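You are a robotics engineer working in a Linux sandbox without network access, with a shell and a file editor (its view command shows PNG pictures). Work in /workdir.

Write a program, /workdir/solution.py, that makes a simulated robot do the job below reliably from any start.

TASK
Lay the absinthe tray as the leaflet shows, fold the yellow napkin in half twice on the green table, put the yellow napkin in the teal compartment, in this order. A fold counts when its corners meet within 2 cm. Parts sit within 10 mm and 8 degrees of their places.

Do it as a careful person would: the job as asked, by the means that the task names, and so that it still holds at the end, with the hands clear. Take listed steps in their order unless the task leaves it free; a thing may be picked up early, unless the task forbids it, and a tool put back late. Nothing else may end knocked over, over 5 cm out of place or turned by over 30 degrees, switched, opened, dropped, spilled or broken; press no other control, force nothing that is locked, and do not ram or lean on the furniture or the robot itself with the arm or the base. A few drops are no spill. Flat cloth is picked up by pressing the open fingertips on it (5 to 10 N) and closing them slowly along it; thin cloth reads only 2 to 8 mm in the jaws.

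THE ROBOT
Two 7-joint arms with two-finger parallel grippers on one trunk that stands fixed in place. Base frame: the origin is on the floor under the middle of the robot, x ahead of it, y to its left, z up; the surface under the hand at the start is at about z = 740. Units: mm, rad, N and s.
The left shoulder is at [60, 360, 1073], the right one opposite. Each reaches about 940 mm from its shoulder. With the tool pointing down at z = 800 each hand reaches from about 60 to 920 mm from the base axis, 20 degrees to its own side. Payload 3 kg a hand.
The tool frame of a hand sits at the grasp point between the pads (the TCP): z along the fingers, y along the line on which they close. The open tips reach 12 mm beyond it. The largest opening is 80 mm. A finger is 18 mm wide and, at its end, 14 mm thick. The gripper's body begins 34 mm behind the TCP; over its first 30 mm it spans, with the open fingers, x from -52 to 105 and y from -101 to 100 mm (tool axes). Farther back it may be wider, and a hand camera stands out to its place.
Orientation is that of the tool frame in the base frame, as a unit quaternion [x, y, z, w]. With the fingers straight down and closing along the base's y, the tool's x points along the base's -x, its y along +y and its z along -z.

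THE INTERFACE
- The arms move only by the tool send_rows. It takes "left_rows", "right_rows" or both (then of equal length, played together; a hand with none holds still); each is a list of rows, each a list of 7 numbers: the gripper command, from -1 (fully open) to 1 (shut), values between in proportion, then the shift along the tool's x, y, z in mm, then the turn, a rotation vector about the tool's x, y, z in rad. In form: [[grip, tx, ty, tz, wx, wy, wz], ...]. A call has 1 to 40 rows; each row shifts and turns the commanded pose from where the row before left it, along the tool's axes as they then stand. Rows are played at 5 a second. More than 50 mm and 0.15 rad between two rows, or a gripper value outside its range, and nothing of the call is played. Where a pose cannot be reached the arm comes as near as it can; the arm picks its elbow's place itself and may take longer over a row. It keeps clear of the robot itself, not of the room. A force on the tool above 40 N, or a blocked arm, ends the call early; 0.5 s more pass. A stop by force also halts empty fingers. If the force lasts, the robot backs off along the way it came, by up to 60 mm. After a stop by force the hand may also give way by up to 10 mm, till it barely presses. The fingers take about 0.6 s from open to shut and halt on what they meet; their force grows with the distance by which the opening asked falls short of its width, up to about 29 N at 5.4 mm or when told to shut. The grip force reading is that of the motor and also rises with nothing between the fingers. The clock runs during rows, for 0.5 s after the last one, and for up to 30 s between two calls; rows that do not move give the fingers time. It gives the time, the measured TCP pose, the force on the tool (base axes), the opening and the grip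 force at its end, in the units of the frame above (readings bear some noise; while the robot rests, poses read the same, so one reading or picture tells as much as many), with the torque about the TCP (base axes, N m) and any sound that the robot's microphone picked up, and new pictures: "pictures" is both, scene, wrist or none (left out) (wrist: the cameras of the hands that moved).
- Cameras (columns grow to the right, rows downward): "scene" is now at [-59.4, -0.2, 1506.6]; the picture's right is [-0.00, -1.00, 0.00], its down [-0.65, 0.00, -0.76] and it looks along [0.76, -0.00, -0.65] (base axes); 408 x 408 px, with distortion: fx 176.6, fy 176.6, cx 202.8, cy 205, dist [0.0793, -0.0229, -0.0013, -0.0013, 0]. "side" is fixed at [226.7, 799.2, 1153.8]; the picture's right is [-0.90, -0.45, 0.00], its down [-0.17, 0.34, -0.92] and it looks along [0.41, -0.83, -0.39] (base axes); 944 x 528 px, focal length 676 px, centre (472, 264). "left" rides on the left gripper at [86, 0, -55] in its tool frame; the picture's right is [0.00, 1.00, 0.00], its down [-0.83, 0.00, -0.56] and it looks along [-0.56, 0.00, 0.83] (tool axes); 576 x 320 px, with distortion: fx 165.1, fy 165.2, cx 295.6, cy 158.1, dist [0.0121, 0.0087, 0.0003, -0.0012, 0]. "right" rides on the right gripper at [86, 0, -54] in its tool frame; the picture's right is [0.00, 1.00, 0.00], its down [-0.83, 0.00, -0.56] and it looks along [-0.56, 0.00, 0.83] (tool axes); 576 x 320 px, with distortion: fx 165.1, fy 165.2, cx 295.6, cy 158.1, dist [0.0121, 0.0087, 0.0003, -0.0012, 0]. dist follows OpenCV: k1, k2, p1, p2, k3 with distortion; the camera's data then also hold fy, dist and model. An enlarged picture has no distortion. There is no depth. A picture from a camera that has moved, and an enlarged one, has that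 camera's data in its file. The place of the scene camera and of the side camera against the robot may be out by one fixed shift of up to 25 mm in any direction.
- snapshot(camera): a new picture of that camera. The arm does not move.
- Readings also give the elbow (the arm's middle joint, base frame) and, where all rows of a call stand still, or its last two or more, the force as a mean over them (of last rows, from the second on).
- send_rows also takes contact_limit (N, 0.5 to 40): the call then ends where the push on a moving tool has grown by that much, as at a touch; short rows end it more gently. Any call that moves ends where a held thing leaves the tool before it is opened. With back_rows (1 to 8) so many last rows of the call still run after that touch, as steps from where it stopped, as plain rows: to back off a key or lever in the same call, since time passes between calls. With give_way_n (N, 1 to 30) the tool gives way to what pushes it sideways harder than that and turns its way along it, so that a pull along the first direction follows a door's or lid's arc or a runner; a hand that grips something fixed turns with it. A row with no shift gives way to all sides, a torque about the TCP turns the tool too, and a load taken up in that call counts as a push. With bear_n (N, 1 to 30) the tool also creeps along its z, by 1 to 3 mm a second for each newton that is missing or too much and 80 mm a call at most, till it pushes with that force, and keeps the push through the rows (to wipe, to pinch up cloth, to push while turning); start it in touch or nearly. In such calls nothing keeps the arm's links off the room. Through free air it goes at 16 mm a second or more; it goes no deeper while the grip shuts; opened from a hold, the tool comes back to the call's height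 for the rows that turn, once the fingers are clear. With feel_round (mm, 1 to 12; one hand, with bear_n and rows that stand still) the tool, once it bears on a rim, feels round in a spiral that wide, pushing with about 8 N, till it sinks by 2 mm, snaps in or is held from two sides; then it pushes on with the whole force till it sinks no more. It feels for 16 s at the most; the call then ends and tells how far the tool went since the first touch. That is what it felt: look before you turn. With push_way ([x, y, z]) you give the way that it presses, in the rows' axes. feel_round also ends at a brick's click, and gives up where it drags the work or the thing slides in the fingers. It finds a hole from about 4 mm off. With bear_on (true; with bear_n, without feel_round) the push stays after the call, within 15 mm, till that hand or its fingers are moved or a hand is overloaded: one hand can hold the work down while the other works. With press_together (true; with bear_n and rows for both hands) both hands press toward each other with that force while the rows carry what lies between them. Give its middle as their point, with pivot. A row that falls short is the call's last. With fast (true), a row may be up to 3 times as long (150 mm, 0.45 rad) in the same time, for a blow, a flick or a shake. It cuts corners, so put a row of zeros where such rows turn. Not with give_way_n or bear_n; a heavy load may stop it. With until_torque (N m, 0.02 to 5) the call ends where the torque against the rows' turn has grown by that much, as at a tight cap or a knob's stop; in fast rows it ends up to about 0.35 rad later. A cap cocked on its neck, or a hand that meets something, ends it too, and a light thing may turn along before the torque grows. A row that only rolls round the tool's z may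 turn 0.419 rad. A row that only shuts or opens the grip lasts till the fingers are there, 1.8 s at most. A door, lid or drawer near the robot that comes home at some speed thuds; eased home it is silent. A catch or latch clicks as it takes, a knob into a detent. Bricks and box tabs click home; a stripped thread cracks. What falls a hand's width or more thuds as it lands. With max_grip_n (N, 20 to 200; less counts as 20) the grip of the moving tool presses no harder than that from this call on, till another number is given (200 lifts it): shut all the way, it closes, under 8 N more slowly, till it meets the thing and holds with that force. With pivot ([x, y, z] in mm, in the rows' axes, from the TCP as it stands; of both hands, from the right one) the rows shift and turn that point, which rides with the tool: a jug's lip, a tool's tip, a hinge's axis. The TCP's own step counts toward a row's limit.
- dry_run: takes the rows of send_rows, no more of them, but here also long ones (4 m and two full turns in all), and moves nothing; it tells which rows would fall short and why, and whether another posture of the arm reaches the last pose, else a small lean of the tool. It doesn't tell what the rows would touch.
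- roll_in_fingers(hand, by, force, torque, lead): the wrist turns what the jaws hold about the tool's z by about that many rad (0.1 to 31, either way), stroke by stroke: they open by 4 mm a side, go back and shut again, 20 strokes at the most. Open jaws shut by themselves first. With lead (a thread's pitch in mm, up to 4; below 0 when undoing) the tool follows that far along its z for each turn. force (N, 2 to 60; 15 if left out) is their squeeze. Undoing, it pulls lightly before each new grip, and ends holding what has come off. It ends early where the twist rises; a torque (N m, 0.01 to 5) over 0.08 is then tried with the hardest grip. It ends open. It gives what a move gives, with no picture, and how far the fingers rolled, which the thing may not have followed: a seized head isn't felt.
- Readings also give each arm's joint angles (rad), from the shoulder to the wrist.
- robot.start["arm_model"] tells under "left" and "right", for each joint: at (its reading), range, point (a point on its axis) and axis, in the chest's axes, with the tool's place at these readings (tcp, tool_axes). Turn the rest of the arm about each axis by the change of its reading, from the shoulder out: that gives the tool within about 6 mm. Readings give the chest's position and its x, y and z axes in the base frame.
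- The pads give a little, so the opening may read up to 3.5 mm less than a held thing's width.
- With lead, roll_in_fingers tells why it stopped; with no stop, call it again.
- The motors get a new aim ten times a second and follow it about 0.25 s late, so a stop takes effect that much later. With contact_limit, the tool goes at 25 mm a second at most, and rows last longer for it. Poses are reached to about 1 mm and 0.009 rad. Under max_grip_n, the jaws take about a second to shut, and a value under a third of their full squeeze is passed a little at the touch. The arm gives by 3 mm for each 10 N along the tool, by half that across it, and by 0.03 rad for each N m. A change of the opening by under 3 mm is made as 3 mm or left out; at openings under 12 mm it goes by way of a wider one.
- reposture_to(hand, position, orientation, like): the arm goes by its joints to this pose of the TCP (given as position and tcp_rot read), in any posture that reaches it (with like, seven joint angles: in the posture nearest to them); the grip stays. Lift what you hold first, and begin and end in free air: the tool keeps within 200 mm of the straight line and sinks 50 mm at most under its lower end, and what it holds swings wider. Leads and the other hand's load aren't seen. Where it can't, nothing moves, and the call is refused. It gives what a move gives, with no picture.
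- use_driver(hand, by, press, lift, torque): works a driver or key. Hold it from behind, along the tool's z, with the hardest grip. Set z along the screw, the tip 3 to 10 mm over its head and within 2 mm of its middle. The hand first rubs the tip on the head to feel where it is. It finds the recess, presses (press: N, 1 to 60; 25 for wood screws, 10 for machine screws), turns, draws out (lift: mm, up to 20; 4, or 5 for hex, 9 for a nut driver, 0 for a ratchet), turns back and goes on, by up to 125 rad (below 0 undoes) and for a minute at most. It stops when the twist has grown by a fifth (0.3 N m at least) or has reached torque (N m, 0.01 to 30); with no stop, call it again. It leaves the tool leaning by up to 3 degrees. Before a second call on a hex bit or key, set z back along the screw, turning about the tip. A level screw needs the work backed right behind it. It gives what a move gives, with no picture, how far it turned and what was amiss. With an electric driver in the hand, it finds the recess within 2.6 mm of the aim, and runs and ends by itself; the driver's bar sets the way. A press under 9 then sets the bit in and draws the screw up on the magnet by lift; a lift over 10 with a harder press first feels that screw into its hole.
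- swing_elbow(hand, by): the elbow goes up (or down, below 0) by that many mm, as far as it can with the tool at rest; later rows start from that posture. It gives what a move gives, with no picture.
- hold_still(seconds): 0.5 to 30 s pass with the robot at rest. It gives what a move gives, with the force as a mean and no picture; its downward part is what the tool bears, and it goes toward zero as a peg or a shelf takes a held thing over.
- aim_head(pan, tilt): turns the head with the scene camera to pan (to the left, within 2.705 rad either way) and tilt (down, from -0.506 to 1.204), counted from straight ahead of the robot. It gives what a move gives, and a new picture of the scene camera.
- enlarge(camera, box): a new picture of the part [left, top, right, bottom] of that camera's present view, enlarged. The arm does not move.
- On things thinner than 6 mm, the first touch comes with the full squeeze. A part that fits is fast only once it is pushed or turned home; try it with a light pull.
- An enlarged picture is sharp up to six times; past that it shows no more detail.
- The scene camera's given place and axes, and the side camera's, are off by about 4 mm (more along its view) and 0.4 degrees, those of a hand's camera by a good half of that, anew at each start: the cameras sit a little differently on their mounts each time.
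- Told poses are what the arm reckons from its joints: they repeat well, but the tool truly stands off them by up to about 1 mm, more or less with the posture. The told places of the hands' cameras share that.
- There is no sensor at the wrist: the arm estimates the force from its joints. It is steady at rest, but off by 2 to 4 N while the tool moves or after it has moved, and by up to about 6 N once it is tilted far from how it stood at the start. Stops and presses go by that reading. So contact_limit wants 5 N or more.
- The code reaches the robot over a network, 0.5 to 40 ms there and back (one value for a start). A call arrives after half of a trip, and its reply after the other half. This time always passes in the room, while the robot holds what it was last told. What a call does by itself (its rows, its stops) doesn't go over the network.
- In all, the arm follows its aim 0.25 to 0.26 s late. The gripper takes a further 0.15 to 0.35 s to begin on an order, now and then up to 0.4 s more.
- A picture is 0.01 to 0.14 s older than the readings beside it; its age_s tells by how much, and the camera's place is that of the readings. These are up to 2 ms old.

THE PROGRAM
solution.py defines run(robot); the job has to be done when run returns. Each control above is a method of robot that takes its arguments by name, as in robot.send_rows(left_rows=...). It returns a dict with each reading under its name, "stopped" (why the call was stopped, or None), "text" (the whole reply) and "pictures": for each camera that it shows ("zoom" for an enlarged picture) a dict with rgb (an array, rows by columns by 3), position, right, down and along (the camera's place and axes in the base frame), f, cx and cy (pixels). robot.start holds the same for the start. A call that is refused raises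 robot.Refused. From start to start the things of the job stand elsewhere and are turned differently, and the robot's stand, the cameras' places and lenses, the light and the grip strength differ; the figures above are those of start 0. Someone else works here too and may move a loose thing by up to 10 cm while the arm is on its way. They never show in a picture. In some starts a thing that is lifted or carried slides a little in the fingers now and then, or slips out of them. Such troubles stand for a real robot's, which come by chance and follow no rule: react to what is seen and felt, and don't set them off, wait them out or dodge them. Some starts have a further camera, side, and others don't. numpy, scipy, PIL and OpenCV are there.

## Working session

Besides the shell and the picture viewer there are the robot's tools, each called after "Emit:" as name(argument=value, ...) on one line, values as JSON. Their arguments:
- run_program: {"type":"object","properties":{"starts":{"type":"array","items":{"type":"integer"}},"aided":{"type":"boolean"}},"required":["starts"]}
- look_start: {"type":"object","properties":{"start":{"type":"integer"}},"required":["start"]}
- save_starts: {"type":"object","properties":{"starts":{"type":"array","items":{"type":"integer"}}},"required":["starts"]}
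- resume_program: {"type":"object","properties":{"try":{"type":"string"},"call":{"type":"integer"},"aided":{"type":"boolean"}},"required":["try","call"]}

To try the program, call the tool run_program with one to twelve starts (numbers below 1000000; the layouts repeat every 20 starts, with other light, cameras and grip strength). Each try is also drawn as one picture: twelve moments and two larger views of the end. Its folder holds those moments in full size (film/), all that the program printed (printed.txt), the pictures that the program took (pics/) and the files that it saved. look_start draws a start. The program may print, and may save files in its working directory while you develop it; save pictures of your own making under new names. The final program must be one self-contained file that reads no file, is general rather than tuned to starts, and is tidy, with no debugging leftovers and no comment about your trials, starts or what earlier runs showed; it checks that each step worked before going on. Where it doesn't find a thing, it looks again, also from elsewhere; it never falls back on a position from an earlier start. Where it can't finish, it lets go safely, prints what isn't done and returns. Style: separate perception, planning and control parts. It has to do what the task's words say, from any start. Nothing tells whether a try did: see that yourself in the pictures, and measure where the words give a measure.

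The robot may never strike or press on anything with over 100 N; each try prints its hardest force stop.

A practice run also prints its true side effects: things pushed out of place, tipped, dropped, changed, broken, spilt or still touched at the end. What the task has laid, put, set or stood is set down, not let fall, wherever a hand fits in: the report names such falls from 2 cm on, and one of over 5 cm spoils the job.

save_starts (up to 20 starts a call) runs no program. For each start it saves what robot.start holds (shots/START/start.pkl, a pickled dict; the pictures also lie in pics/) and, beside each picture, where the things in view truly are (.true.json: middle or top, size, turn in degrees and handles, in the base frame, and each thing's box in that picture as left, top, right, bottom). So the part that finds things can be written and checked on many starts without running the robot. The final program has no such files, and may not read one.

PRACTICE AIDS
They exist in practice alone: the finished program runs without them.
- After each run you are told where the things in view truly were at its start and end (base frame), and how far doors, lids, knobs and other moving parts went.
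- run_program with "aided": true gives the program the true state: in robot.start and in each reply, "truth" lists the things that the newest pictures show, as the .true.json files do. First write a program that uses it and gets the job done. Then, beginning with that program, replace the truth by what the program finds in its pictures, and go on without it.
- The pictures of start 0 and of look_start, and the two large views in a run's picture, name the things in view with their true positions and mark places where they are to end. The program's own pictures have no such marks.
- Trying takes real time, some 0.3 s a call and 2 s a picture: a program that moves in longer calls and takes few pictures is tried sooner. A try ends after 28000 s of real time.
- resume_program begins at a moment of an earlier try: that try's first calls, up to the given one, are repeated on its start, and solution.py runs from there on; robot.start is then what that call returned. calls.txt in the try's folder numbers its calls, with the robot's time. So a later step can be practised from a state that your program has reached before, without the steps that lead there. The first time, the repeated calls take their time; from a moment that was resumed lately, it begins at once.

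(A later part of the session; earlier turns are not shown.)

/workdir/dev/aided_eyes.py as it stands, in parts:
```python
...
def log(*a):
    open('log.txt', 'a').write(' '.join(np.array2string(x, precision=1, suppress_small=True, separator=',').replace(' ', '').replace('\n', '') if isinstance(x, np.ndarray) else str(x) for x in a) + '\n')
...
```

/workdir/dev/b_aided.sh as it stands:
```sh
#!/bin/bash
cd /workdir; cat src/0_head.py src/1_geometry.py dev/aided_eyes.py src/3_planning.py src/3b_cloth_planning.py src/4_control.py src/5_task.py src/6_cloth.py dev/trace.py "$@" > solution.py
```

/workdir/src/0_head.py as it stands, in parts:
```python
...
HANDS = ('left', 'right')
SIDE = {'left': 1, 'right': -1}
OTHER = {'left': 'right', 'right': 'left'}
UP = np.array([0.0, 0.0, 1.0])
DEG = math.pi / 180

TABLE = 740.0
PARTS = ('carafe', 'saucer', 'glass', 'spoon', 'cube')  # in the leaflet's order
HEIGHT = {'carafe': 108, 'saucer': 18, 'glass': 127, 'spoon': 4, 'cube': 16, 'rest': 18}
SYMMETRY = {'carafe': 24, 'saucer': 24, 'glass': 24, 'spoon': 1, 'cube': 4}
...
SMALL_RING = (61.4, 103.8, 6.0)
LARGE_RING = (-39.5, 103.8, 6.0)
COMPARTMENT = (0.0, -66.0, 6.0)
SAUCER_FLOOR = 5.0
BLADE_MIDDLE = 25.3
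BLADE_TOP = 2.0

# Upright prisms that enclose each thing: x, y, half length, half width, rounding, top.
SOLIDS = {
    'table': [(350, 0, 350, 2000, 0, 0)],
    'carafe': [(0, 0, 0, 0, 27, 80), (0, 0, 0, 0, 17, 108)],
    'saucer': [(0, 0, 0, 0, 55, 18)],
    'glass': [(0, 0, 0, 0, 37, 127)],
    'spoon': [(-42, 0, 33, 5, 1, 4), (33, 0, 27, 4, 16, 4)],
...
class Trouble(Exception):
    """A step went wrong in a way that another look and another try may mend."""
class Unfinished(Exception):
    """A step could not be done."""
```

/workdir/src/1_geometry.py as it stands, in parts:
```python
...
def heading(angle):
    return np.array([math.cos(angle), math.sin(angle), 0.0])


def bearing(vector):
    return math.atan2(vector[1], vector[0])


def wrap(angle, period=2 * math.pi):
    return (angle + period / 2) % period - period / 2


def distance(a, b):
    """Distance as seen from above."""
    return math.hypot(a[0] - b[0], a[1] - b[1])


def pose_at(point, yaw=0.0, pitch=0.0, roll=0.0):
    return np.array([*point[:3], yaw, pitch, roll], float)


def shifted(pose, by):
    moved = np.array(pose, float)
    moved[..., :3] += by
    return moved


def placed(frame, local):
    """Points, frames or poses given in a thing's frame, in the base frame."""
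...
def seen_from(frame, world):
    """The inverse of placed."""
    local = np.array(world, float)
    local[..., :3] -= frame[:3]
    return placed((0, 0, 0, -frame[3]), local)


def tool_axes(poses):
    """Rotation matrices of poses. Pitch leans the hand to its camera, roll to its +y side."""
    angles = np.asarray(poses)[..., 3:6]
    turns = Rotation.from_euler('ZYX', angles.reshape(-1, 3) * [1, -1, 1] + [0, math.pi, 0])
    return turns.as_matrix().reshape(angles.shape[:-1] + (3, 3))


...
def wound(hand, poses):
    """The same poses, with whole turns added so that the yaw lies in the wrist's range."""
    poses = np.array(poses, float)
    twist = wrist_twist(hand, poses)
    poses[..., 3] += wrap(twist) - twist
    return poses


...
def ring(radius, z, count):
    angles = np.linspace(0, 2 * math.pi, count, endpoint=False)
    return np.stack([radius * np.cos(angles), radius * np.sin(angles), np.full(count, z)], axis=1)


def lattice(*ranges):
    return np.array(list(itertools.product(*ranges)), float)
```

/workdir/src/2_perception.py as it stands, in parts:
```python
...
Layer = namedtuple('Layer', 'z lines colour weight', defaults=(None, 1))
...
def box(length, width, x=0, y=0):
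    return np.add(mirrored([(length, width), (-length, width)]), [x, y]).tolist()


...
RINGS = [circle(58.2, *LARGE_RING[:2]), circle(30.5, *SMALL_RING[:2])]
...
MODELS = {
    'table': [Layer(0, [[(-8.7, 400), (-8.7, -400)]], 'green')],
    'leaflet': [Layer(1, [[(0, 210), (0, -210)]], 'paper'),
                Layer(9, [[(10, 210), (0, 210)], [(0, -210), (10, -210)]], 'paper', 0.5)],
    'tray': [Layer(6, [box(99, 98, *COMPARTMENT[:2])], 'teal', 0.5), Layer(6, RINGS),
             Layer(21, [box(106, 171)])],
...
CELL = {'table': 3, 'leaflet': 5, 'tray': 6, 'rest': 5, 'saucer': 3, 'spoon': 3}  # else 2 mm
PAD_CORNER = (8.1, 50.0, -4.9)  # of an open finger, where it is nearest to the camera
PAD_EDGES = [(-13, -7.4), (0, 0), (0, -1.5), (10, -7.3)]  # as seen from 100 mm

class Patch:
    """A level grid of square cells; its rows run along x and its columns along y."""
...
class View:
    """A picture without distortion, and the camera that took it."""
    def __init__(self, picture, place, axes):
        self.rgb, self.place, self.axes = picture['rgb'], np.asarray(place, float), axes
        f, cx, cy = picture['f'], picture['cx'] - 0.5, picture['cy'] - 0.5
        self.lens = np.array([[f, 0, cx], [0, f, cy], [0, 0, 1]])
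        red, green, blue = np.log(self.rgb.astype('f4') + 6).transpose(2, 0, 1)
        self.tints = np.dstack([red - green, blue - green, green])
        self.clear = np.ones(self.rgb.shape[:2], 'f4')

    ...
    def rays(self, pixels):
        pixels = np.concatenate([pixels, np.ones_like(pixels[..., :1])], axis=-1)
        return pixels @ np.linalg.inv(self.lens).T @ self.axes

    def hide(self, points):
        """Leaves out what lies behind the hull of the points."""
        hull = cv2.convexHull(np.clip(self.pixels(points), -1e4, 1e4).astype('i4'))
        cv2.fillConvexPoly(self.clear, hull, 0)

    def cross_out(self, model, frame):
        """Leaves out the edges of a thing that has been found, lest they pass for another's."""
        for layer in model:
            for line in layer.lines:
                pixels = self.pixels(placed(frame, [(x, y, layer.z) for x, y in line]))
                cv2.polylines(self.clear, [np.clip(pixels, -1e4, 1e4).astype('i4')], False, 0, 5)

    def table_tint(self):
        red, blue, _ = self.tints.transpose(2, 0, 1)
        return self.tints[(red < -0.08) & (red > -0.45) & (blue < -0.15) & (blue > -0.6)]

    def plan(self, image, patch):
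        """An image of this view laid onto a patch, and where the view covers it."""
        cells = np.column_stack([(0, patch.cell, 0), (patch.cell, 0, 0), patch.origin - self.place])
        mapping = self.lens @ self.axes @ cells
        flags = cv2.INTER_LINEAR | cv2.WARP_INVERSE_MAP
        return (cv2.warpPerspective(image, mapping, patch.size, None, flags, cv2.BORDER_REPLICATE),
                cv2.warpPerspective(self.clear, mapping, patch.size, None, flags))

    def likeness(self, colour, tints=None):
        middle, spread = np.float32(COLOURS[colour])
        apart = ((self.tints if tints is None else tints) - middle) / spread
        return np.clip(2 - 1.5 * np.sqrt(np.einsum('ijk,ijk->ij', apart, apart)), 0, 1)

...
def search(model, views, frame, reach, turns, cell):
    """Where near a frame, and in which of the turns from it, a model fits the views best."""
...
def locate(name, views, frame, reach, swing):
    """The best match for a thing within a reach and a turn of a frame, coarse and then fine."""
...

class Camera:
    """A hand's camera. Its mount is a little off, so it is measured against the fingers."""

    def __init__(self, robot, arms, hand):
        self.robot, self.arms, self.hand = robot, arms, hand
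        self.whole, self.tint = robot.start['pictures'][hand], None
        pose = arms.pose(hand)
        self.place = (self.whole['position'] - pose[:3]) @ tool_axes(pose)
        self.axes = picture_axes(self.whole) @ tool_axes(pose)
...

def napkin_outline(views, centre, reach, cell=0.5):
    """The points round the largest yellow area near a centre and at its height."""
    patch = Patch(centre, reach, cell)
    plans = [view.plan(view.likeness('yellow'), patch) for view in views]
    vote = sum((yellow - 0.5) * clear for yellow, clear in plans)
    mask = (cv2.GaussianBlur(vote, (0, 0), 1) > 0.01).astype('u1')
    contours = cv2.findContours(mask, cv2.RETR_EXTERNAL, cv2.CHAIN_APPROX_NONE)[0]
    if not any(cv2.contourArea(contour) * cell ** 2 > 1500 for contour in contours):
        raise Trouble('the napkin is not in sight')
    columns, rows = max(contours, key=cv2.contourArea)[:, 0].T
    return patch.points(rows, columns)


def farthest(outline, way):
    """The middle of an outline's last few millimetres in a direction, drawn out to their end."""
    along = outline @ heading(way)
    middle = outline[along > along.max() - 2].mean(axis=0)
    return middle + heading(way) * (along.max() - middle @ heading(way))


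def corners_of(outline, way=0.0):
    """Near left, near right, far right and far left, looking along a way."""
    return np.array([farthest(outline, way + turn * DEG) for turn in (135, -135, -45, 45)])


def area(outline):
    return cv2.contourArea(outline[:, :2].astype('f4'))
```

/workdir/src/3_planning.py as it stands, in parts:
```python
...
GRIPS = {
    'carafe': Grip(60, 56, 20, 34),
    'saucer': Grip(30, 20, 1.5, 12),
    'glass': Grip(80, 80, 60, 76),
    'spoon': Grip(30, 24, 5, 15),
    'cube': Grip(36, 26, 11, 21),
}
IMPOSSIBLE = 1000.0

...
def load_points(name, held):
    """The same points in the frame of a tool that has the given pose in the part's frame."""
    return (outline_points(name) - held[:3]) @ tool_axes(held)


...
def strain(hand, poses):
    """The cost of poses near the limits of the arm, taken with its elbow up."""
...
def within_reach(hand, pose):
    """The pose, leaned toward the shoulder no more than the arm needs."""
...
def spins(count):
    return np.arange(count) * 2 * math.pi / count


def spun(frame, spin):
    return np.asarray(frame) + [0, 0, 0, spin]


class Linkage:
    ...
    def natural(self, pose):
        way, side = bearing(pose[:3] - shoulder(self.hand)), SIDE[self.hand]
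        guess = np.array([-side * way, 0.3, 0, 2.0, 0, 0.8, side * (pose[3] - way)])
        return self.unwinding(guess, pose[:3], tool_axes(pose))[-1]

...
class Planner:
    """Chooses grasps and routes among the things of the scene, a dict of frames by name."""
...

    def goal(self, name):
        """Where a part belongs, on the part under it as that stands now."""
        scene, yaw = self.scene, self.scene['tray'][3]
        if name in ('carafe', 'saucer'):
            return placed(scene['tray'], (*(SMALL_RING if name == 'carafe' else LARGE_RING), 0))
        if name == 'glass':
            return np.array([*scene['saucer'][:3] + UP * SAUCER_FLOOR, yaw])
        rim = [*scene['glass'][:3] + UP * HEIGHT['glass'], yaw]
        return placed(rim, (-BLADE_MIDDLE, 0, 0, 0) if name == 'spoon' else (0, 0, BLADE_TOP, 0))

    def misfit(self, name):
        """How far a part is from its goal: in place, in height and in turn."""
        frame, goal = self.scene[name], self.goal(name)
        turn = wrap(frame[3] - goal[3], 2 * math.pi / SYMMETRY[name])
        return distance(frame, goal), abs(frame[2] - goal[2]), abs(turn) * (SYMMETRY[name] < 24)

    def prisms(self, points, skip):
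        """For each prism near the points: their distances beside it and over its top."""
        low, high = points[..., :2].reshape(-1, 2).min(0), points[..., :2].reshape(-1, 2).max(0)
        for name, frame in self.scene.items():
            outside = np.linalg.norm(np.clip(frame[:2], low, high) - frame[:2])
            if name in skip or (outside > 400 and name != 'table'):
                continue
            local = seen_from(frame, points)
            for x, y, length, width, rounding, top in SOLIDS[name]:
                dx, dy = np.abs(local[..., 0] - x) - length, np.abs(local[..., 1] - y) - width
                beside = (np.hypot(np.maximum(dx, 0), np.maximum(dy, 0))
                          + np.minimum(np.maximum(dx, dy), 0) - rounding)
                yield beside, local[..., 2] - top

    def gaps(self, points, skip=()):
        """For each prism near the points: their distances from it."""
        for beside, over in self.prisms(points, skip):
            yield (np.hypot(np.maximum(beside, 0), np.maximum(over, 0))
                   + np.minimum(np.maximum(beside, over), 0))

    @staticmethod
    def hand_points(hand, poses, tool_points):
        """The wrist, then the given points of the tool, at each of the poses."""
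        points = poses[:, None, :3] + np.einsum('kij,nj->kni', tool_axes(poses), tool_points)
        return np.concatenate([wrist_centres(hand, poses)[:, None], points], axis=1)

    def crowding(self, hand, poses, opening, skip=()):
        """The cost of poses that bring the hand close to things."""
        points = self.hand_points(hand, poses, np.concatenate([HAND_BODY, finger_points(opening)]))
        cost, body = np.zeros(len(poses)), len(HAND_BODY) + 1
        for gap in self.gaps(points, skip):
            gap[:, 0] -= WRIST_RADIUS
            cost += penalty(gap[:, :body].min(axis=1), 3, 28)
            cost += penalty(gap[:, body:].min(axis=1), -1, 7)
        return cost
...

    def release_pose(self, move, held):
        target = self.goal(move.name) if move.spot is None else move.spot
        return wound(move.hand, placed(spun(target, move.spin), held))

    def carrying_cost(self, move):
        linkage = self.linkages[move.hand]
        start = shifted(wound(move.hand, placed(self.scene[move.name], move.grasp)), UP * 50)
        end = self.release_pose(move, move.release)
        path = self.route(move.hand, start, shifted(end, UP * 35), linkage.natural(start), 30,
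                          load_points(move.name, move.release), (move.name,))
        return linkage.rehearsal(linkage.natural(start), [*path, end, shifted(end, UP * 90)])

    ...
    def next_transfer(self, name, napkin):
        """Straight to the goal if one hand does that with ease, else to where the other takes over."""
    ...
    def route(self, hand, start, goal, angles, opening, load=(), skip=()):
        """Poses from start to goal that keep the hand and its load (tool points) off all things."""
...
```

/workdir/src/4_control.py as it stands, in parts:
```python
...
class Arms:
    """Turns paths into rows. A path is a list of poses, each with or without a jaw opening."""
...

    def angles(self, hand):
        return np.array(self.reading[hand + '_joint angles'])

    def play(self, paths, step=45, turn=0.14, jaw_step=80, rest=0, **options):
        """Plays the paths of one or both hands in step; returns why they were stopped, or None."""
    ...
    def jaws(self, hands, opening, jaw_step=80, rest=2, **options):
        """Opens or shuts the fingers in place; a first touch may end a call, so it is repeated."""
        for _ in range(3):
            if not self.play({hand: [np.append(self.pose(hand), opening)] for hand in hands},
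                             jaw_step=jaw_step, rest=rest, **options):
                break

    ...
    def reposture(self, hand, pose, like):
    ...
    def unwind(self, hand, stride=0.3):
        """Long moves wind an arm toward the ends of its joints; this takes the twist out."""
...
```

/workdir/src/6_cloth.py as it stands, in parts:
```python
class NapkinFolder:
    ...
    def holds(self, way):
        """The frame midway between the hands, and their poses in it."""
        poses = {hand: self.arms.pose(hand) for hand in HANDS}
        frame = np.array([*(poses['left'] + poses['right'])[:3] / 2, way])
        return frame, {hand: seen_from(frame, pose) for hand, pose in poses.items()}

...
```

View /tmp/m.png

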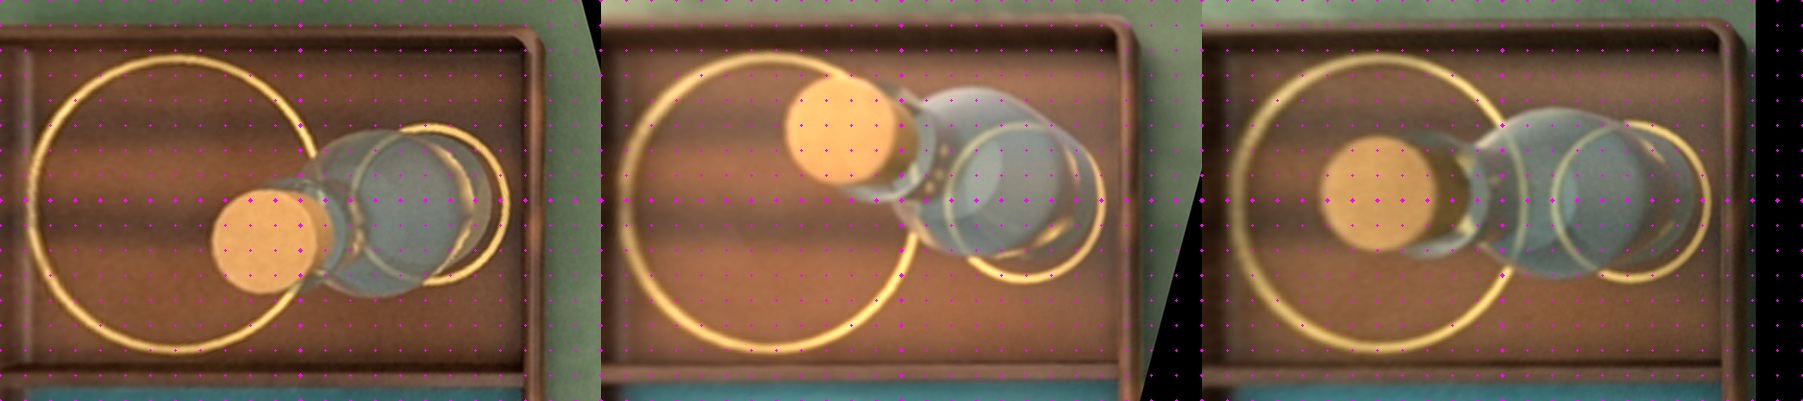

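```bash
cd /workdir && python3 - <<'E'
s=open('src/2_perception.py').read()
s=s.replace("Layer(6, [box(99, 98, *COMPARTMENT[:2])], 'teal', 0.5), Layer(6, RINGS),","Layer(6, [box(99, 98, *COMPARTMENT[:2])], 'teal', 0.5), Layer(6, RINGS, None, 2),")
s=s.replace("PAD_CORNER = ","""GOOD_FIT = {'table': 0.4, 'leaflet': 0.5, 'tray': 0.55, 'rest': 0.45, 'saucer': 0.5, 'carafe': 0.3,
            'spoon': 0.34, 'cube': 0.36, 'glass': 0.22}
PAD_CORNER = """,1)
s=s.replace("""        self.rgb, self.place, self.axes = picture['rgb'], np.asarray(place, float), axes
""","""        self.place, self.axes = np.asarray(place, float), axes
""").replace("np.log(self.rgb.astype('f4') + 6)","np.log(picture['rgb'].astype('f4') + 6)").replace("np.ones(self.rgb.shape[:2], 'f4')","np.ones(green.shape, 'f4')")
s=s.replace('''    def hide(self, points):''','''    def box(self, point, span):
        """The part of the picture, in its own proportions, that shows a span round a point."""
        size = np.array(self.clear.shape[::-1])
        depth = (point - self.place) @ self.axes[2]
        half = size / 2 * np.clip(span * self.lens[0, 0] / depth / size[1], 1 / 6, 1)
        middle = np.clip(self.pixels(point), half, size - half)
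        return [*middle - half, *middle + half]

    def hide(self, points):''')
a=s.index("    def cross_out("); b=s.index("    def table_tint")
s=s[:a]+'''    def cross_out(self, name, frame):
        """Leaves out a thing that has been found, lest its edges pass for another's."""
        if name in HULLS:
            self.hide(placed(frame, HULLS[name]))
        for layer in MODELS[name]:
            for line in layer.lines:
                pixels = self.pixels(placed(frame, [(x, y, layer.z) for x, y in line]))
                cv2.polylines(self.clear, [np.clip(pixels, -1e4, 1e4).astype('i4')], False, 0, 5)

'''+s[b:]
s=s.replace("CELL = ","""HULLS = {'leaflet': [(x, y, 1.75 * x) for x in (0, 150) for y in (-212, 212)],
         'saucer': ring(52, 15, 24)}
CELL = """,1)
a=s.index("class Camera:")
s=s[:a]+'''def napkin_outline(views, centre, reach, cell=0.5):
    """The points round the largest yellow area near a centre and at its height."""
    patch = Patch(centre, reach, cell)
    plans = [view.plan(view.likeness('yellow'), patch) for view in views]
    vote = sum((yellow - 0.5) * clear for yellow, clear in plans)
    mask = (cv2.GaussianBlur(vote, (0, 0), 1) > 0.01).astype('u1')
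    contours = cv2.findContours(mask, cv2.RETR_EXTERNAL, cv2.CHAIN_APPROX_NONE)[0]
    if not any(cv2.contourArea(contour) * cell ** 2 > 1500 for contour in contours):
        return None
    columns, rows = max(contours, key=cv2.contourArea)[:, 0].T
    return patch.points(rows, columns)


def area(outline):
    return cv2.contourArea(outline[:, :2].astype('f4'))


def farthest(outline, way):
    """The tip of an outline in a direction."""
    along = outline @ heading(way)
    middle = outline[along > along.max() - 2].mean(axis=0)
    return middle + heading(way) * (along.max() - middle @ heading(way))


def corners_of(outline, way=0.0):
    """Near left, near right, far right and far left, looking along a way."""
    return np.array([farthest(outline, way + turn * DEG) for turn in (135, -135, -45, 45)])


def tips(outline):
    """The points at which an outline turns sharply round its area."""
    points = outline[:, 0] + 1j * outline[:, 1]
    turn = np.angle((np.roll(points, -7) - points) * (points - np.roll(points, 7)).conj())
    return outline[(turn > 0.6) & (turn == ndimage.maximum_filter1d(turn, 7, mode='wrap'))]


class Camera:
    """The head's camera."""

    def __init__(self, robot, name):
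        self.robot, self.name = robot, name
        self.whole, self.tint = robot.start['pictures'][name], np.zeros(3, 'f4')

    def shoot(self, box):
        return self.robot.enlarge(camera=self.name, box=list(map(float, box)))['pictures']['zoom']

    def view(self, picture):
        view = View(picture, picture['position'],
                    np.array([picture['right'], picture['down'], picture['along']]))
        view.tints -= self.tint
        return view

    def look(self, point, span):
        return self.view(self.shoot(self.view(self.whole).box(point, span)))

    def balance(self, views):
        """Counts all tints from that of the table in these views."""
        self.tint = self.tint + np.median(np.concatenate([v.table_tint() for v in views]), axis=0)


class HandCamera(Camera):
    """A hand's camera. Its mount is a little off, so it is measured against the fingers."""

    def __init__(self, robot, arms, hand):
        super().__init__(robot, hand)
        told, pose = super().view(self.whole), arms.pose(hand)
        self.arms, self.axes = arms, told.axes @ tool_axes(pose)
        self.place = (told.place - pose[:3]) @ tool_axes(pose)

    def calibrate(self, pictures):
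        """Takes pictures in which the open fingers stand before changing ground."""
        views = [View(picture, 100 * UP, np.array([[0, 1, 0], [1, 0, 0], -UP]))
                 for picture in pictures]
        self.balance(views)
        ends = []
        for side in (1, -1):
            model = [Layer(0, [np.multiply(PAD_EDGES, (1, side))])]
            corner = search(model, views, np.array([44, 60 * side, 0, 0]), 9, [0], 0.4).frame
            ends.append(np.array([corner[1], corner[0], 100]))
        middle = (ends[0] + ends[1]) * PAD_CORNER[1] / (ends[0][0] - ends[1][0])
        self.place = np.multiply(PAD_CORNER, (1, 0, 1)) - middle @ self.axes

    def stance(self):
        return self.arms.pose(self.name), self.arms.opening(self.name)

    def view(self, picture, stance=None):
        """The view in a pose and with an opening, less the hand itself and the horizon."""
        pose, opening = stance or self.stance()
        axes = tool_axes(pose)
        view = View(picture, pose[:3] + axes @ self.place, self.axes @ axes.T)
        view.tints -= self.tint
        for side, outline in itertools.product((1, -1), FINGER_OUTLINES):
            corners = [(x, (opening / 2 + y) * side, z) for x in (-12, 12) for y, z in outline]
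            view.hide(pose[:3] + corners @ axes.T)
        view.hide(pose[:3] + lattice((-900, 16), (-900, 900), (-35,)) @ axes.T)
        grid = np.dstack(np.meshgrid(*map(np.arange, view.clear.shape[::-1]))).astype('f4')
        view.clear *= view.rays(grid)[..., 2] < -0.1
        return view


class Eyes:
    """Keeps the scene, a dict of frames by name, and measures the napkin."""

    def __init__(self, robot, arms):
        self.cameras = {hand: HandCamera(robot, arms, hand) for hand in HANDS}
        self.head = Camera(robot, 'scene')
        self.scene, self.napkin, self.shots = {}, None, {hand: [] for hand in HANDS}

    def glance(self, near):
        """Takes each hand's picture of the table under it, and one of what lies nearer."""
        for hand, camera in self.cameras.items():
            column = camera.whole['cx']
            for top in (102, 2) if near else (102,):
                picture = camera.shoot((column - 180, top, column + 180, top + 200))
                self.shots[hand].append((picture, camera.stance()))

    def take_stock(self, laid):
        """Finds all but the laid parts in the glances taken; returns the names that it missed."""
        views, missed = [], []
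        for hand, camera in self.cameras.items():
            shots, self.shots[hand] = self.shots[hand], []
            if not self.scene:
                camera.calibrate([picture for picture, _ in shots if picture['cy'] < 160])
            views += [camera.view(*shot) for shot in shots]
        outline = napkin_outline(views, np.array([600, 0, TABLE + 1]), (450, 650), 2)
        if outline is None:
            missed.append('napkin')
        else:
            self.napkin = corners_of(outline)
        for name in MODELS:
            if name not in laid and not self.recognise(name, views):
                missed.append(name)
                continue
            for view in views:
                view.cross_out(name, self.scene[name])
        return missed

    def recognise(self, name, views):
        """Looks for a thing where it was last, and then everywhere."""
        if name in self.scene and self.confirm(name, views, self.scene[name], 12):
            return True
        front = self.scene.get('table', [370])[0]
        if name == 'table':
            searches = [((front, 0, TABLE), (220, 0), 0)]
        else:
            searches = [((front + 350, 0, TABLE), (350, 700), 0.25 if name == 'leaflet' else 4)]
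        if name == 'spoon' and 'rest' in self.scene:
            searches.append((self.scene['rest'][:3] + UP * HEIGHT['rest'], 60, 4))
        match = max((locate(name, views, np.append(middle, 0), reach, swing)
                     for middle, reach, swing in searches), key=lambda match: match.fit)
        if name in PARTS and match.frame[2] == TABLE:
            match = locate(name, views, shifted(match.frame, UP * self.footing(match.frame)), 8, 0.1)
        if match.fit > 0.7 * GOOD_FIT[name]:
            self.scene[name] = match.frame
        return match.fit > 0.7 * GOOD_FIT[name]

    def footing(self, frame):
        """How far the tray's floor raises a part that lies in that place."""
        _, _, length, width, _, floor = SOLIDS['tray'][0]
        x, y, _ = seen_from(self.scene.get('tray', np.zeros(4)), frame[:3])
        return floor * (abs(x) < length and abs(y) < width)

    def look_at(self, hand, name, span):
        return self.cameras[hand].look(self.scene[name][:3] + UP * HEIGHT[name], span)

    def confirm(self, name, views, frame, reach, swing=0.2):
        """Notes where a thing is, if it is seen within reach of a frame."""
        match = locate(name, views, frame, reach, swing * (name != 'table'))
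        if match.fit > GOOD_FIT[name]:
            self.scene[name] = match.frame
        return match.fit > GOOD_FIT[name]

    def has_moved(self, hand, name):
        """Whether a thing fits a hand's view clearly better elsewhere than where it was."""
        views, frame = [self.cameras[hand].look(self.scene[name][:3], 1000)], self.scene[name]
        here, best = locate(name, views, frame, 6, 0.04), locate(name, views, frame, 110, 0.3)
        return best.fit > max(here.fit + 0.12, 0.6 * GOOD_FIT[name])

    def outline(self, hand, point, span):
        outline = napkin_outline([self.cameras[hand].look(point, span)], point, 0.65 * span)
        if outline is None:
            raise Trouble('the napkin is not in sight')
        return outline

    def flat_napkin(self, hand):
        """The corners of the whole napkin."""
        outline = self.outline(hand, self.napkin.mean(axis=0), 440)
        if not 0.9 < area(outline) / NAPKIN_SIDE ** 2 < 1.1:
            raise Trouble('the napkin is not seen lying flat')
        self.napkin = corners_of(outline)
        return self.napkin

    def napkin_sides(self):
        """The same corners, each seen by the hand that stands over its side."""
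        corners = self.napkin.copy()
        for hand, side in zip(HANDS, ([0, 3], [1, 2])):
            corners[side] = corners_of(self.outline(hand, corners[side].mean(axis=0), 280))[side]
        if np.abs(corners - self.napkin).max() > 12:
            raise Trouble('the napkin has moved')
        return corners

    def strip(self, hand, point, way):
        """The frame mid on the open edges of the once folded napkin, with x to the crease."""
        corners = corners_of(self.outline(hand, point, 300), way)
        left, right = corners[:2]
        frame = np.append((left + right) / 2, bearing(left - right) - math.pi / 2)
        local = seen_from(frame, corners)
        if np.abs(local[2:, 0] - NAPKIN_SIDE / 2).max() > 16 or local[0, 1] > NAPKIN_SIDE / 2 + 10:
            raise Unfinished('the corners of the first fold do not meet')
        return frame

    def loose_tips(self, point):
        """The napkin's visible tips at the corner nearest to the robot, as the head sees them."""
        view = self.head.look(point, 150)
        if not self.head.tint.any():
            self.head.balance([view])
            view.tints -= self.head.tint
        outline = napkin_outline([view], point, 110)
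        if outline is None:
            return np.array([point])
        nearest = farthest(outline, math.pi)
        return np.array([nearest, *(tip for tip in tips(outline) if distance(tip, nearest) < 40)])

    def folded_napkin(self, hand, point):
        """The loose corners and the closed one; the latter from the sides, as it may be bent."""
        outline = self.outline(hand, point, 330)
        if not 0.2 < area(outline) / NAPKIN_SIDE ** 2 < 0.3:
            raise Unfinished('the napkin does not lie folded twice')
        loose = farthest(outline, math.pi)
        frame = np.append(loose, bearing(outline.mean(axis=0) - loose))
        local = seen_from(frame, outline)
        cuts = [local[np.abs(local[:, 0] - x) < 3, 1] for x in (130, 145, 160)]
        left, right = np.mean([(cut.max(), cut.min()) for cut in cuts], axis=0)
        return loose, placed(frame, (145 + (left - right) / 2, (left + right) / 2, 0))

    def overhang(self, hand, point):
        """The tip of the loose corners; the table's edge is measured anew beside it."""
        views = [self.cameras[hand].look(point, 170)]
        self.scene['table'] = locate('table', views, self.scene['table'], (6, 0), 0).frame
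        outline = napkin_outline(views, point, 100)
        if outline is None:
            raise Trouble('the napkin is not in sight')
        return farthest(outline, math.pi)

    def napkin_in_tray(self, hand):
        frame = placed(self.scene['tray'], (*COMPARTMENT, 0))
        outline = seen_from(frame, self.outline(hand, frame[:3] + UP * 4, 330))
        return np.abs(outline).max() < 108 and 0.18 < area(outline) / NAPKIN_SIDE ** 2 < 0.3
'''
s=s.replace("PAD_EDGES = [","""FINGER_OUTLINES = [[(-1, 13), (15, 13), (15, -8), (-1, -8)], [(7, -5), (17, -5), (34, -36), (14, -36)]]
PAD_EDGES = [""",1)
open('src/2_perception.py','w').write(s)

s=open('src/0_head.py').read()
s=s.replace("TABLE = 740.0\n","TABLE = 740.0\nNAPKIN_SIDE = 300.0\n")
open('src/0_head.py','w').write(s)

s=open('src/3_planning.py').read()
a=s.index("    def goal(self, name):"); b=s.index("    def prisms(")
s=s[:a]+'''    def goal(self, name):
        """Where a part belongs on the tray, drawn halfway to the part that bears it."""
        scene = self.scene
        goal = placed(scene['tray'], (*PLACES[name], 0))
        if SUPPORT[name] != 'tray':
            seat = placed(scene[SUPPORT[name]], (BLADE_MIDDLE * (name == 'cube'), 0, 0))
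            goal[:2] += (seat - placed(scene['tray'], PLACES['saucer']))[:2] / 2
        return goal

    def misfit(self, name):
        """How far a part is from its goal, as a share of what is let pass."""
        frame, goal = self.scene[name], self.goal(name)
        turn = wrap(frame[3] - goal[3], 2 * math.pi / SYMMETRY[name]) * (SYMMETRY[name] < 24)
        return max(np.linalg.norm(frame[:3] - goal[:3]) / 5, abs(turn) / (5 * DEG))

'''+s[b:]
s=s.replace('''    def release_pose(self, move, held):''','''    def viewpoint(self, hand, point, yaw, height):
        """A pose from which the hand's camera looks at a point, if it can from straight above."""
        changes = lattice(spins(4), np.array([0, 17, 34]) * DEG, np.array([0, -15, 15]) * DEG)
        poses = np.array([pose_at(point, *change + (yaw, -19 * DEG, 0)) for change in changes])
        sight = (86 - height * math.sin(19 * DEG), 0, height * math.cos(19 * DEG) - 55)
        poses = wound(hand, shifted(poses, -tool_axes(poses) @ sight))
        cost = strain(hand, poses) + self.crowding(hand, poses, 80)
        return poses[np.argmin(cost + 2 * (changes[:, 0] > 0) + 6 * np.abs(changes[:, 1:]).sum(1))]

    def release_pose(self, move, held):''')
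open('src/3_planning.py','w').write(s)

s=open('src/0_head.py').read()
a=s.index("SAUCER_FLOOR"); b=s.index("# Upright prisms")
s=s[:a]+'''BLADE_MIDDLE = 25.3
PLACES = {'carafe': SMALL_RING, 'saucer': LARGE_RING, 'glass': (*LARGE_RING[:2], 11),
          'spoon': (LARGE_RING[0] - BLADE_MIDDLE, LARGE_RING[1], 138), 'cube': (*LARGE_RING[:2], 140)}
SUPPORT = {'carafe': 'tray', 'saucer': 'tray', 'glass': 'saucer', 'spoon': 'glass', 'cube': 'spoon'}

'''+s[b:]
open('src/0_head.py','w').write(s)
E
cat > src/5_task.py <<'E'


# ======================================================================== the job

def parking(hand):
    return pose_at((380, 540 * SIDE[hand], 1050))


class Worker:
    """What all steps share: the arms, the eyes and what is known of the scene."""

    def __init__(self, robot):
        self.arms = Arms(robot)
        self.eyes = Eyes(robot, self.arms)
        self.scene, self.laid = self.eyes.scene, []
        self.planner = Planner(self.scene, self.arms.linkages)

    def travel(self, hand, pose, opening=None, load=(), skip=(), **options):
        """Takes a hand to a pose by a clear route; the jaws change only once it is there."""
        self.arms.unwind(hand)
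        start = self.arms.pose(hand)
        path = list(self.planner.route(hand, start, wound(hand, pose), self.arms.angles(hand),
                                       self.arms.opening(hand), load, skip))
        if opening is not None:
            path.append(np.append(path[-1], opening))
        self.arms.move({hand: path}, slack=12, turn=0.145, rest=1, **options)
        self.arms.unwind(hand)

    def rise(self, hand, height):
        """Lifts a hand straight out from among the things."""
        pose = self.arms.pose(hand)
        if pose[2] < height - 10:
            top = within_reach(hand, shifted(pose, UP * (height - pose[2])))
            self.arms.play({hand: [shifted(pose, UP * min(30, height - pose[2])), top]}, step=25)

    def park(self, hand):
        """Takes an empty hand aside, by its joints if the arm cannot follow the route."""
        pose = parking(hand)
        if np.linalg.norm(self.arms.pose(hand)[:3] - pose[:3]) > 20:
            try:
                self.travel(hand, pose)
            except Trouble:
                self.rise(hand, 1100)
                self.arms.reposture(hand, pose, self.arms.linkages[hand].natural(pose))

    def look_from_above(self, hand, point, yaw, height):
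        self.park(OTHER[hand])
        self.travel(hand, self.planner.viewpoint(hand, point, yaw, height), 80)

    def survey(self, offsets=(0, -30, 30)):
        """Looks over the table from above all things on it, and from elsewhere if one is missed."""
        arms = self.arms
        arms.play({hand: [np.append(shifted(arms.pose(hand), UP * (1060 - arms.pose(hand)[2])), 80)]
                   for hand in HANDS})
        for offset in offsets:
            for x in (400, 560, 720):
                arms.play({hand: [pose_at((x + offset, y + offset, 1060), 0, -19 * DEG)]
                           for hand, y in zip(HANDS, (270, -290))}, rest=1)
                self.eyes.glance(near=x == 400)
            missed = self.eyes.take_stock(self.laid)
            if not missed:
                return
        raise Unfinished('not found: ' + ', '.join(missed))

    def persist(self, step, tries):
        """Repeats a step until it reports that it is done, looking anew after each trouble."""
        for attempt in range(tries):
            try:
                if step():
                    return
            except Trouble as trouble:
                print(f'Looking again: {trouble}')
                self.let_go_safely()
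                for hand in HANDS:
                    self.park(hand)
                self.survey(np.roll((-30, 30, 0), attempt))
        raise Unfinished(f'given up after {tries} tries')

    def let_go_safely(self):
        """Lowers what the fingers still hold until it rests, opens them and lifts the hands."""
        arms = self.arms
        holding = [hand for hand in HANDS if arms.holds(hand)]
        if holding:
            arms.play({hand: [shifted(arms.pose(hand), UP * (TABLE + 22 - arms.pose(hand)[2]))]
                       for hand in holding}, step=5, contact_limit=5)
        for hand in holding:
            arms.jaws([hand], min(80, arms.opening(hand) + 24), jaw_step=6)
        for hand in HANDS:
            self.rise(hand, 940)


class TrayLayer:
    """Puts the parts on the tray."""

    def __init__(self, worker):
        self.worker, self.arms, self.eyes = worker, worker.arms, worker.eyes
        self.scene, self.planner, self.laid = worker.scene, worker.planner, worker.laid

    def lay_next(self):
        """One transfer of the next part toward its place; True once all parts are laid."""
        name = PARTS[len(self.laid)]
        move = self.planner.next_transfer(name, self.eyes.napkin)
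        self.worker.park(OTHER[move.hand])
        if not self.approach(move):
            return False
        if self.planner.misfit(name) > 1:
            self.pick(move)
            self.put(move)
        if move.spot is None and self.inspect(move):
            self.laid.append(name)
        return len(self.laid) == len(PARTS)

    def grasp_pose(self, move):
        return wound(move.hand, placed(self.scene[move.name], move.grasp))

    def approach(self, move):
        """Comes down over the part, looking on the way; False if it has to be planned anew."""
        name, hand, grip = move.name, move.hand, GRIPS[move.name]
        over_top = HEIGHT[name] + 14 - move.grasp[2]
        planned = self.scene[name]
        for height in (110, 25, 25, 25):
            before = self.scene[name]
            hover = shifted(self.grasp_pose(move), UP * (over_top + height))
            if height > 50:
                self.worker.travel(hand, within_reach(hand, hover), grip.opening)
            else:
                self.arms.move({hand: [hover]}, step=30, rest=1)
            view = self.eyes.look_at(hand, name, 200 if height > 50 else 150)
            if not self.eyes.confirm(name, [view], before, 12 if before[2] > TABLE + 100 else 35):
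                raise Trouble(f'the {name} is not where it was')
            now = self.scene[name]
            if distance(planned, now) > 12 or abs(wrap(now[3] - planned[3])) > 10 * DEG:
                break
            if height < 50 and distance(before, now) < 3.5:
                return True
        return False

    def pick(self, move):
        name, hand, arms = move.name, move.hand, self.arms
        grasp = self.grasp_pose(move)
        arms.move({hand: [shifted(grasp, UP * (HEIGHT[name] + 22 - move.grasp[2]))]}, step=10)
        arms.play({hand: [grasp]}, step=5, contact_limit=6)
        if arms.pose(hand)[2] > grasp[2] + 4:
            arms.play({hand: [grasp]}, step=3, contact_limit=6)
        if arms.pose(hand)[2] > grasp[2] + 4:
            raise Trouble(f'the fingers met something over the {name}')
        arms.jaws([hand], 0, jaw_step=6)
        self.check_hold(move)

    def check_hold(self, move):
        grip = GRIPS[move.name]
        if not grip.narrowest <= self.arms.opening(move.hand) <= grip.widest:
            raise Trouble(f'the {move.name} is not in the fingers')

    def put(self, move):
        """Carries the part to where it is to go, or back if that cannot be done."""
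        name, hand, taken = move.name, move.hand, self.arms.pose(move.hand)
        try:
            self.arms.move({hand: [shifted(taken, UP * (70 if name == 'saucer' else 30))]}, step=10)
            self.bring_over(move, self.planner.release_pose(move, move.release))
            if move.spot is None and self.eyes.has_moved(hand, SUPPORT[name]):
                if SUPPORT[name] in self.laid:
                    self.laid.pop()
                raise Trouble(f'the {SUPPORT[name]} has moved')
            held = self.planner.slid(move, self.arms.opening(hand))
            release = self.planner.release_pose(move, held)
            self.arms.move({hand: [shifted(release, UP * 22)]}, step=10)
            self.check_hold(move)
        except Trouble:
            if self.arms.holds(hand):
                back = wound(hand, placed(spun(self.scene[name], move.grasp[3] - move.release[3]),
                                          move.release))
                self.bring_over(move, back)
                self.set_down(move, back)
            raise
        self.set_down(move, release)
        self.scene[name] = spun(self.planner.goal(name) if move.spot is None else move.spot,
                                move.spin)

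    def bring_over(self, move, pose):
        self.check_hold(move)
        self.worker.travel(move.hand, shifted(pose, UP * 35), skip=(move.name,), step=30,
                           load=load_points(move.name, move.release))
        self.check_hold(move)

    def set_down(self, move, pose):
        """Lowers the part until it rests, lets it go and leaves it."""
        name, hand, arms = move.name, move.hand, self.arms
        arms.play({hand: [pose]}, step=3, contact_limit=5)
        if arms.pose(hand)[2] > pose[2] + 2:
            arms.play({hand: [pose]}, step=2, contact_limit=5)
        arms.jaws([hand], GRIPS[name].release, jaw_step=4)
        away = shifted(pose, -tool_axes(pose)[:, 2] * 22 if name == 'saucer' else UP * 22)
        arms.play({hand: [away]}, step=5)
        hover = shifted(away, UP * (HEIGHT[name] + 60 - move.release[2]))
        arms.play({hand: [np.append(within_reach(hand, hover), max(60, GRIPS[name].release))]},
                  step=25, rest=1)

    def inspect(self, move):
        """Whether the part is in its place, looking from further sides where that is in doubt."""
        name, hand, eyes = move.name, move.hand, self.eyes
        expected, yaw, views = self.scene[name], self.arms.pose(hand)[3], []
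        for turn in (0, 60, -60):
            if views:
                top = expected[:3] + UP * HEIGHT[name]
                self.worker.look_from_above(hand, top, yaw + turn * DEG, 190)
            views.append(eyes.look_at(hand, name, 130 if name == 'cube' else 200))
            if name == 'carafe':
                eyes.confirm('tray', views, self.scene['tray'], 6, 0.03)
            for reach in (4, 14):
                found = eyes.confirm(name, views, expected, reach)
                if found and self.planner.misfit(name) < 1 and (reach > 4 or name == 'cube'):
                    return True
        if not found:
            raise Trouble(f'the {name} is not where it was put')
        return False
E
python3 - <<'E'
s=open('/workdir/src/3_planning.py').read()
s=s.replace('''    def carrying_cost(''','''    @staticmethod
    def slid(move, opening):
        """The hold at this opening: the spoon's handle tapers, so it tells how far that slid."""
        change = (opening - SPOON_GRIP) * (move.name == 'spoon')
        return shifted(move.release, (-change / SPOON_TAPER * (abs(change) > 0.5), 0, 0))

    def carrying_cost(''')
s=s.replace("IMPOSSIBLE = 1000.0","SPOON_GRIP, SPOON_TAPER = 9.1, 0.055\nIMPOSSIBLE = 1000.0")
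open('/workdir/src/3_planning.py','w').write(s)
s=open('/workdir/src/4_control.py').read()
s=s.replace('''    def angles(self''','''    def holds(self, hand):
        return self.asked[hand] < 1 and self.opening(hand) > 0.5

    def angles(self''')
open('/workdir/src/4_control.py','w').write(s)
E
grep -h "pinch1\|pinch2\|clamp" runs/059*/log.txt | sed 's/.*open/open/' | head -40 | cut -c1-20 | xargs
```

```text
open 2.0 2.3 t 389.9 open 3.2 2.6 t 449.0 open 7.5 open 2.3 2.1 t 290.6 open 3.9 2.9 t 354.9 open 4.7 open 2.3 2.3 t 322.6 open 3.4 2.7 t 379.6 open 3.6 open 2.1 2.1 t 221.8 open 3.3 3.0 t 280.1 open 2.1 0.0 t 356.0 open 2.3 2.3 t 211.8 open 3.8 2.8 t 347.9 open 6.6 open 2.1 2.1 t 266.1 open 3.1 2.7 t 325.0 open 4.0 open 2.1 2.4 t 323.2 open 3.2 2.7 t 386.1 open 6.4 open 2.1 2.1 t 287.6 open 2.8 3.5 t 381.5 open 2.4 2.0 t 307.3 open 3.7 3.1 t 367.5
```

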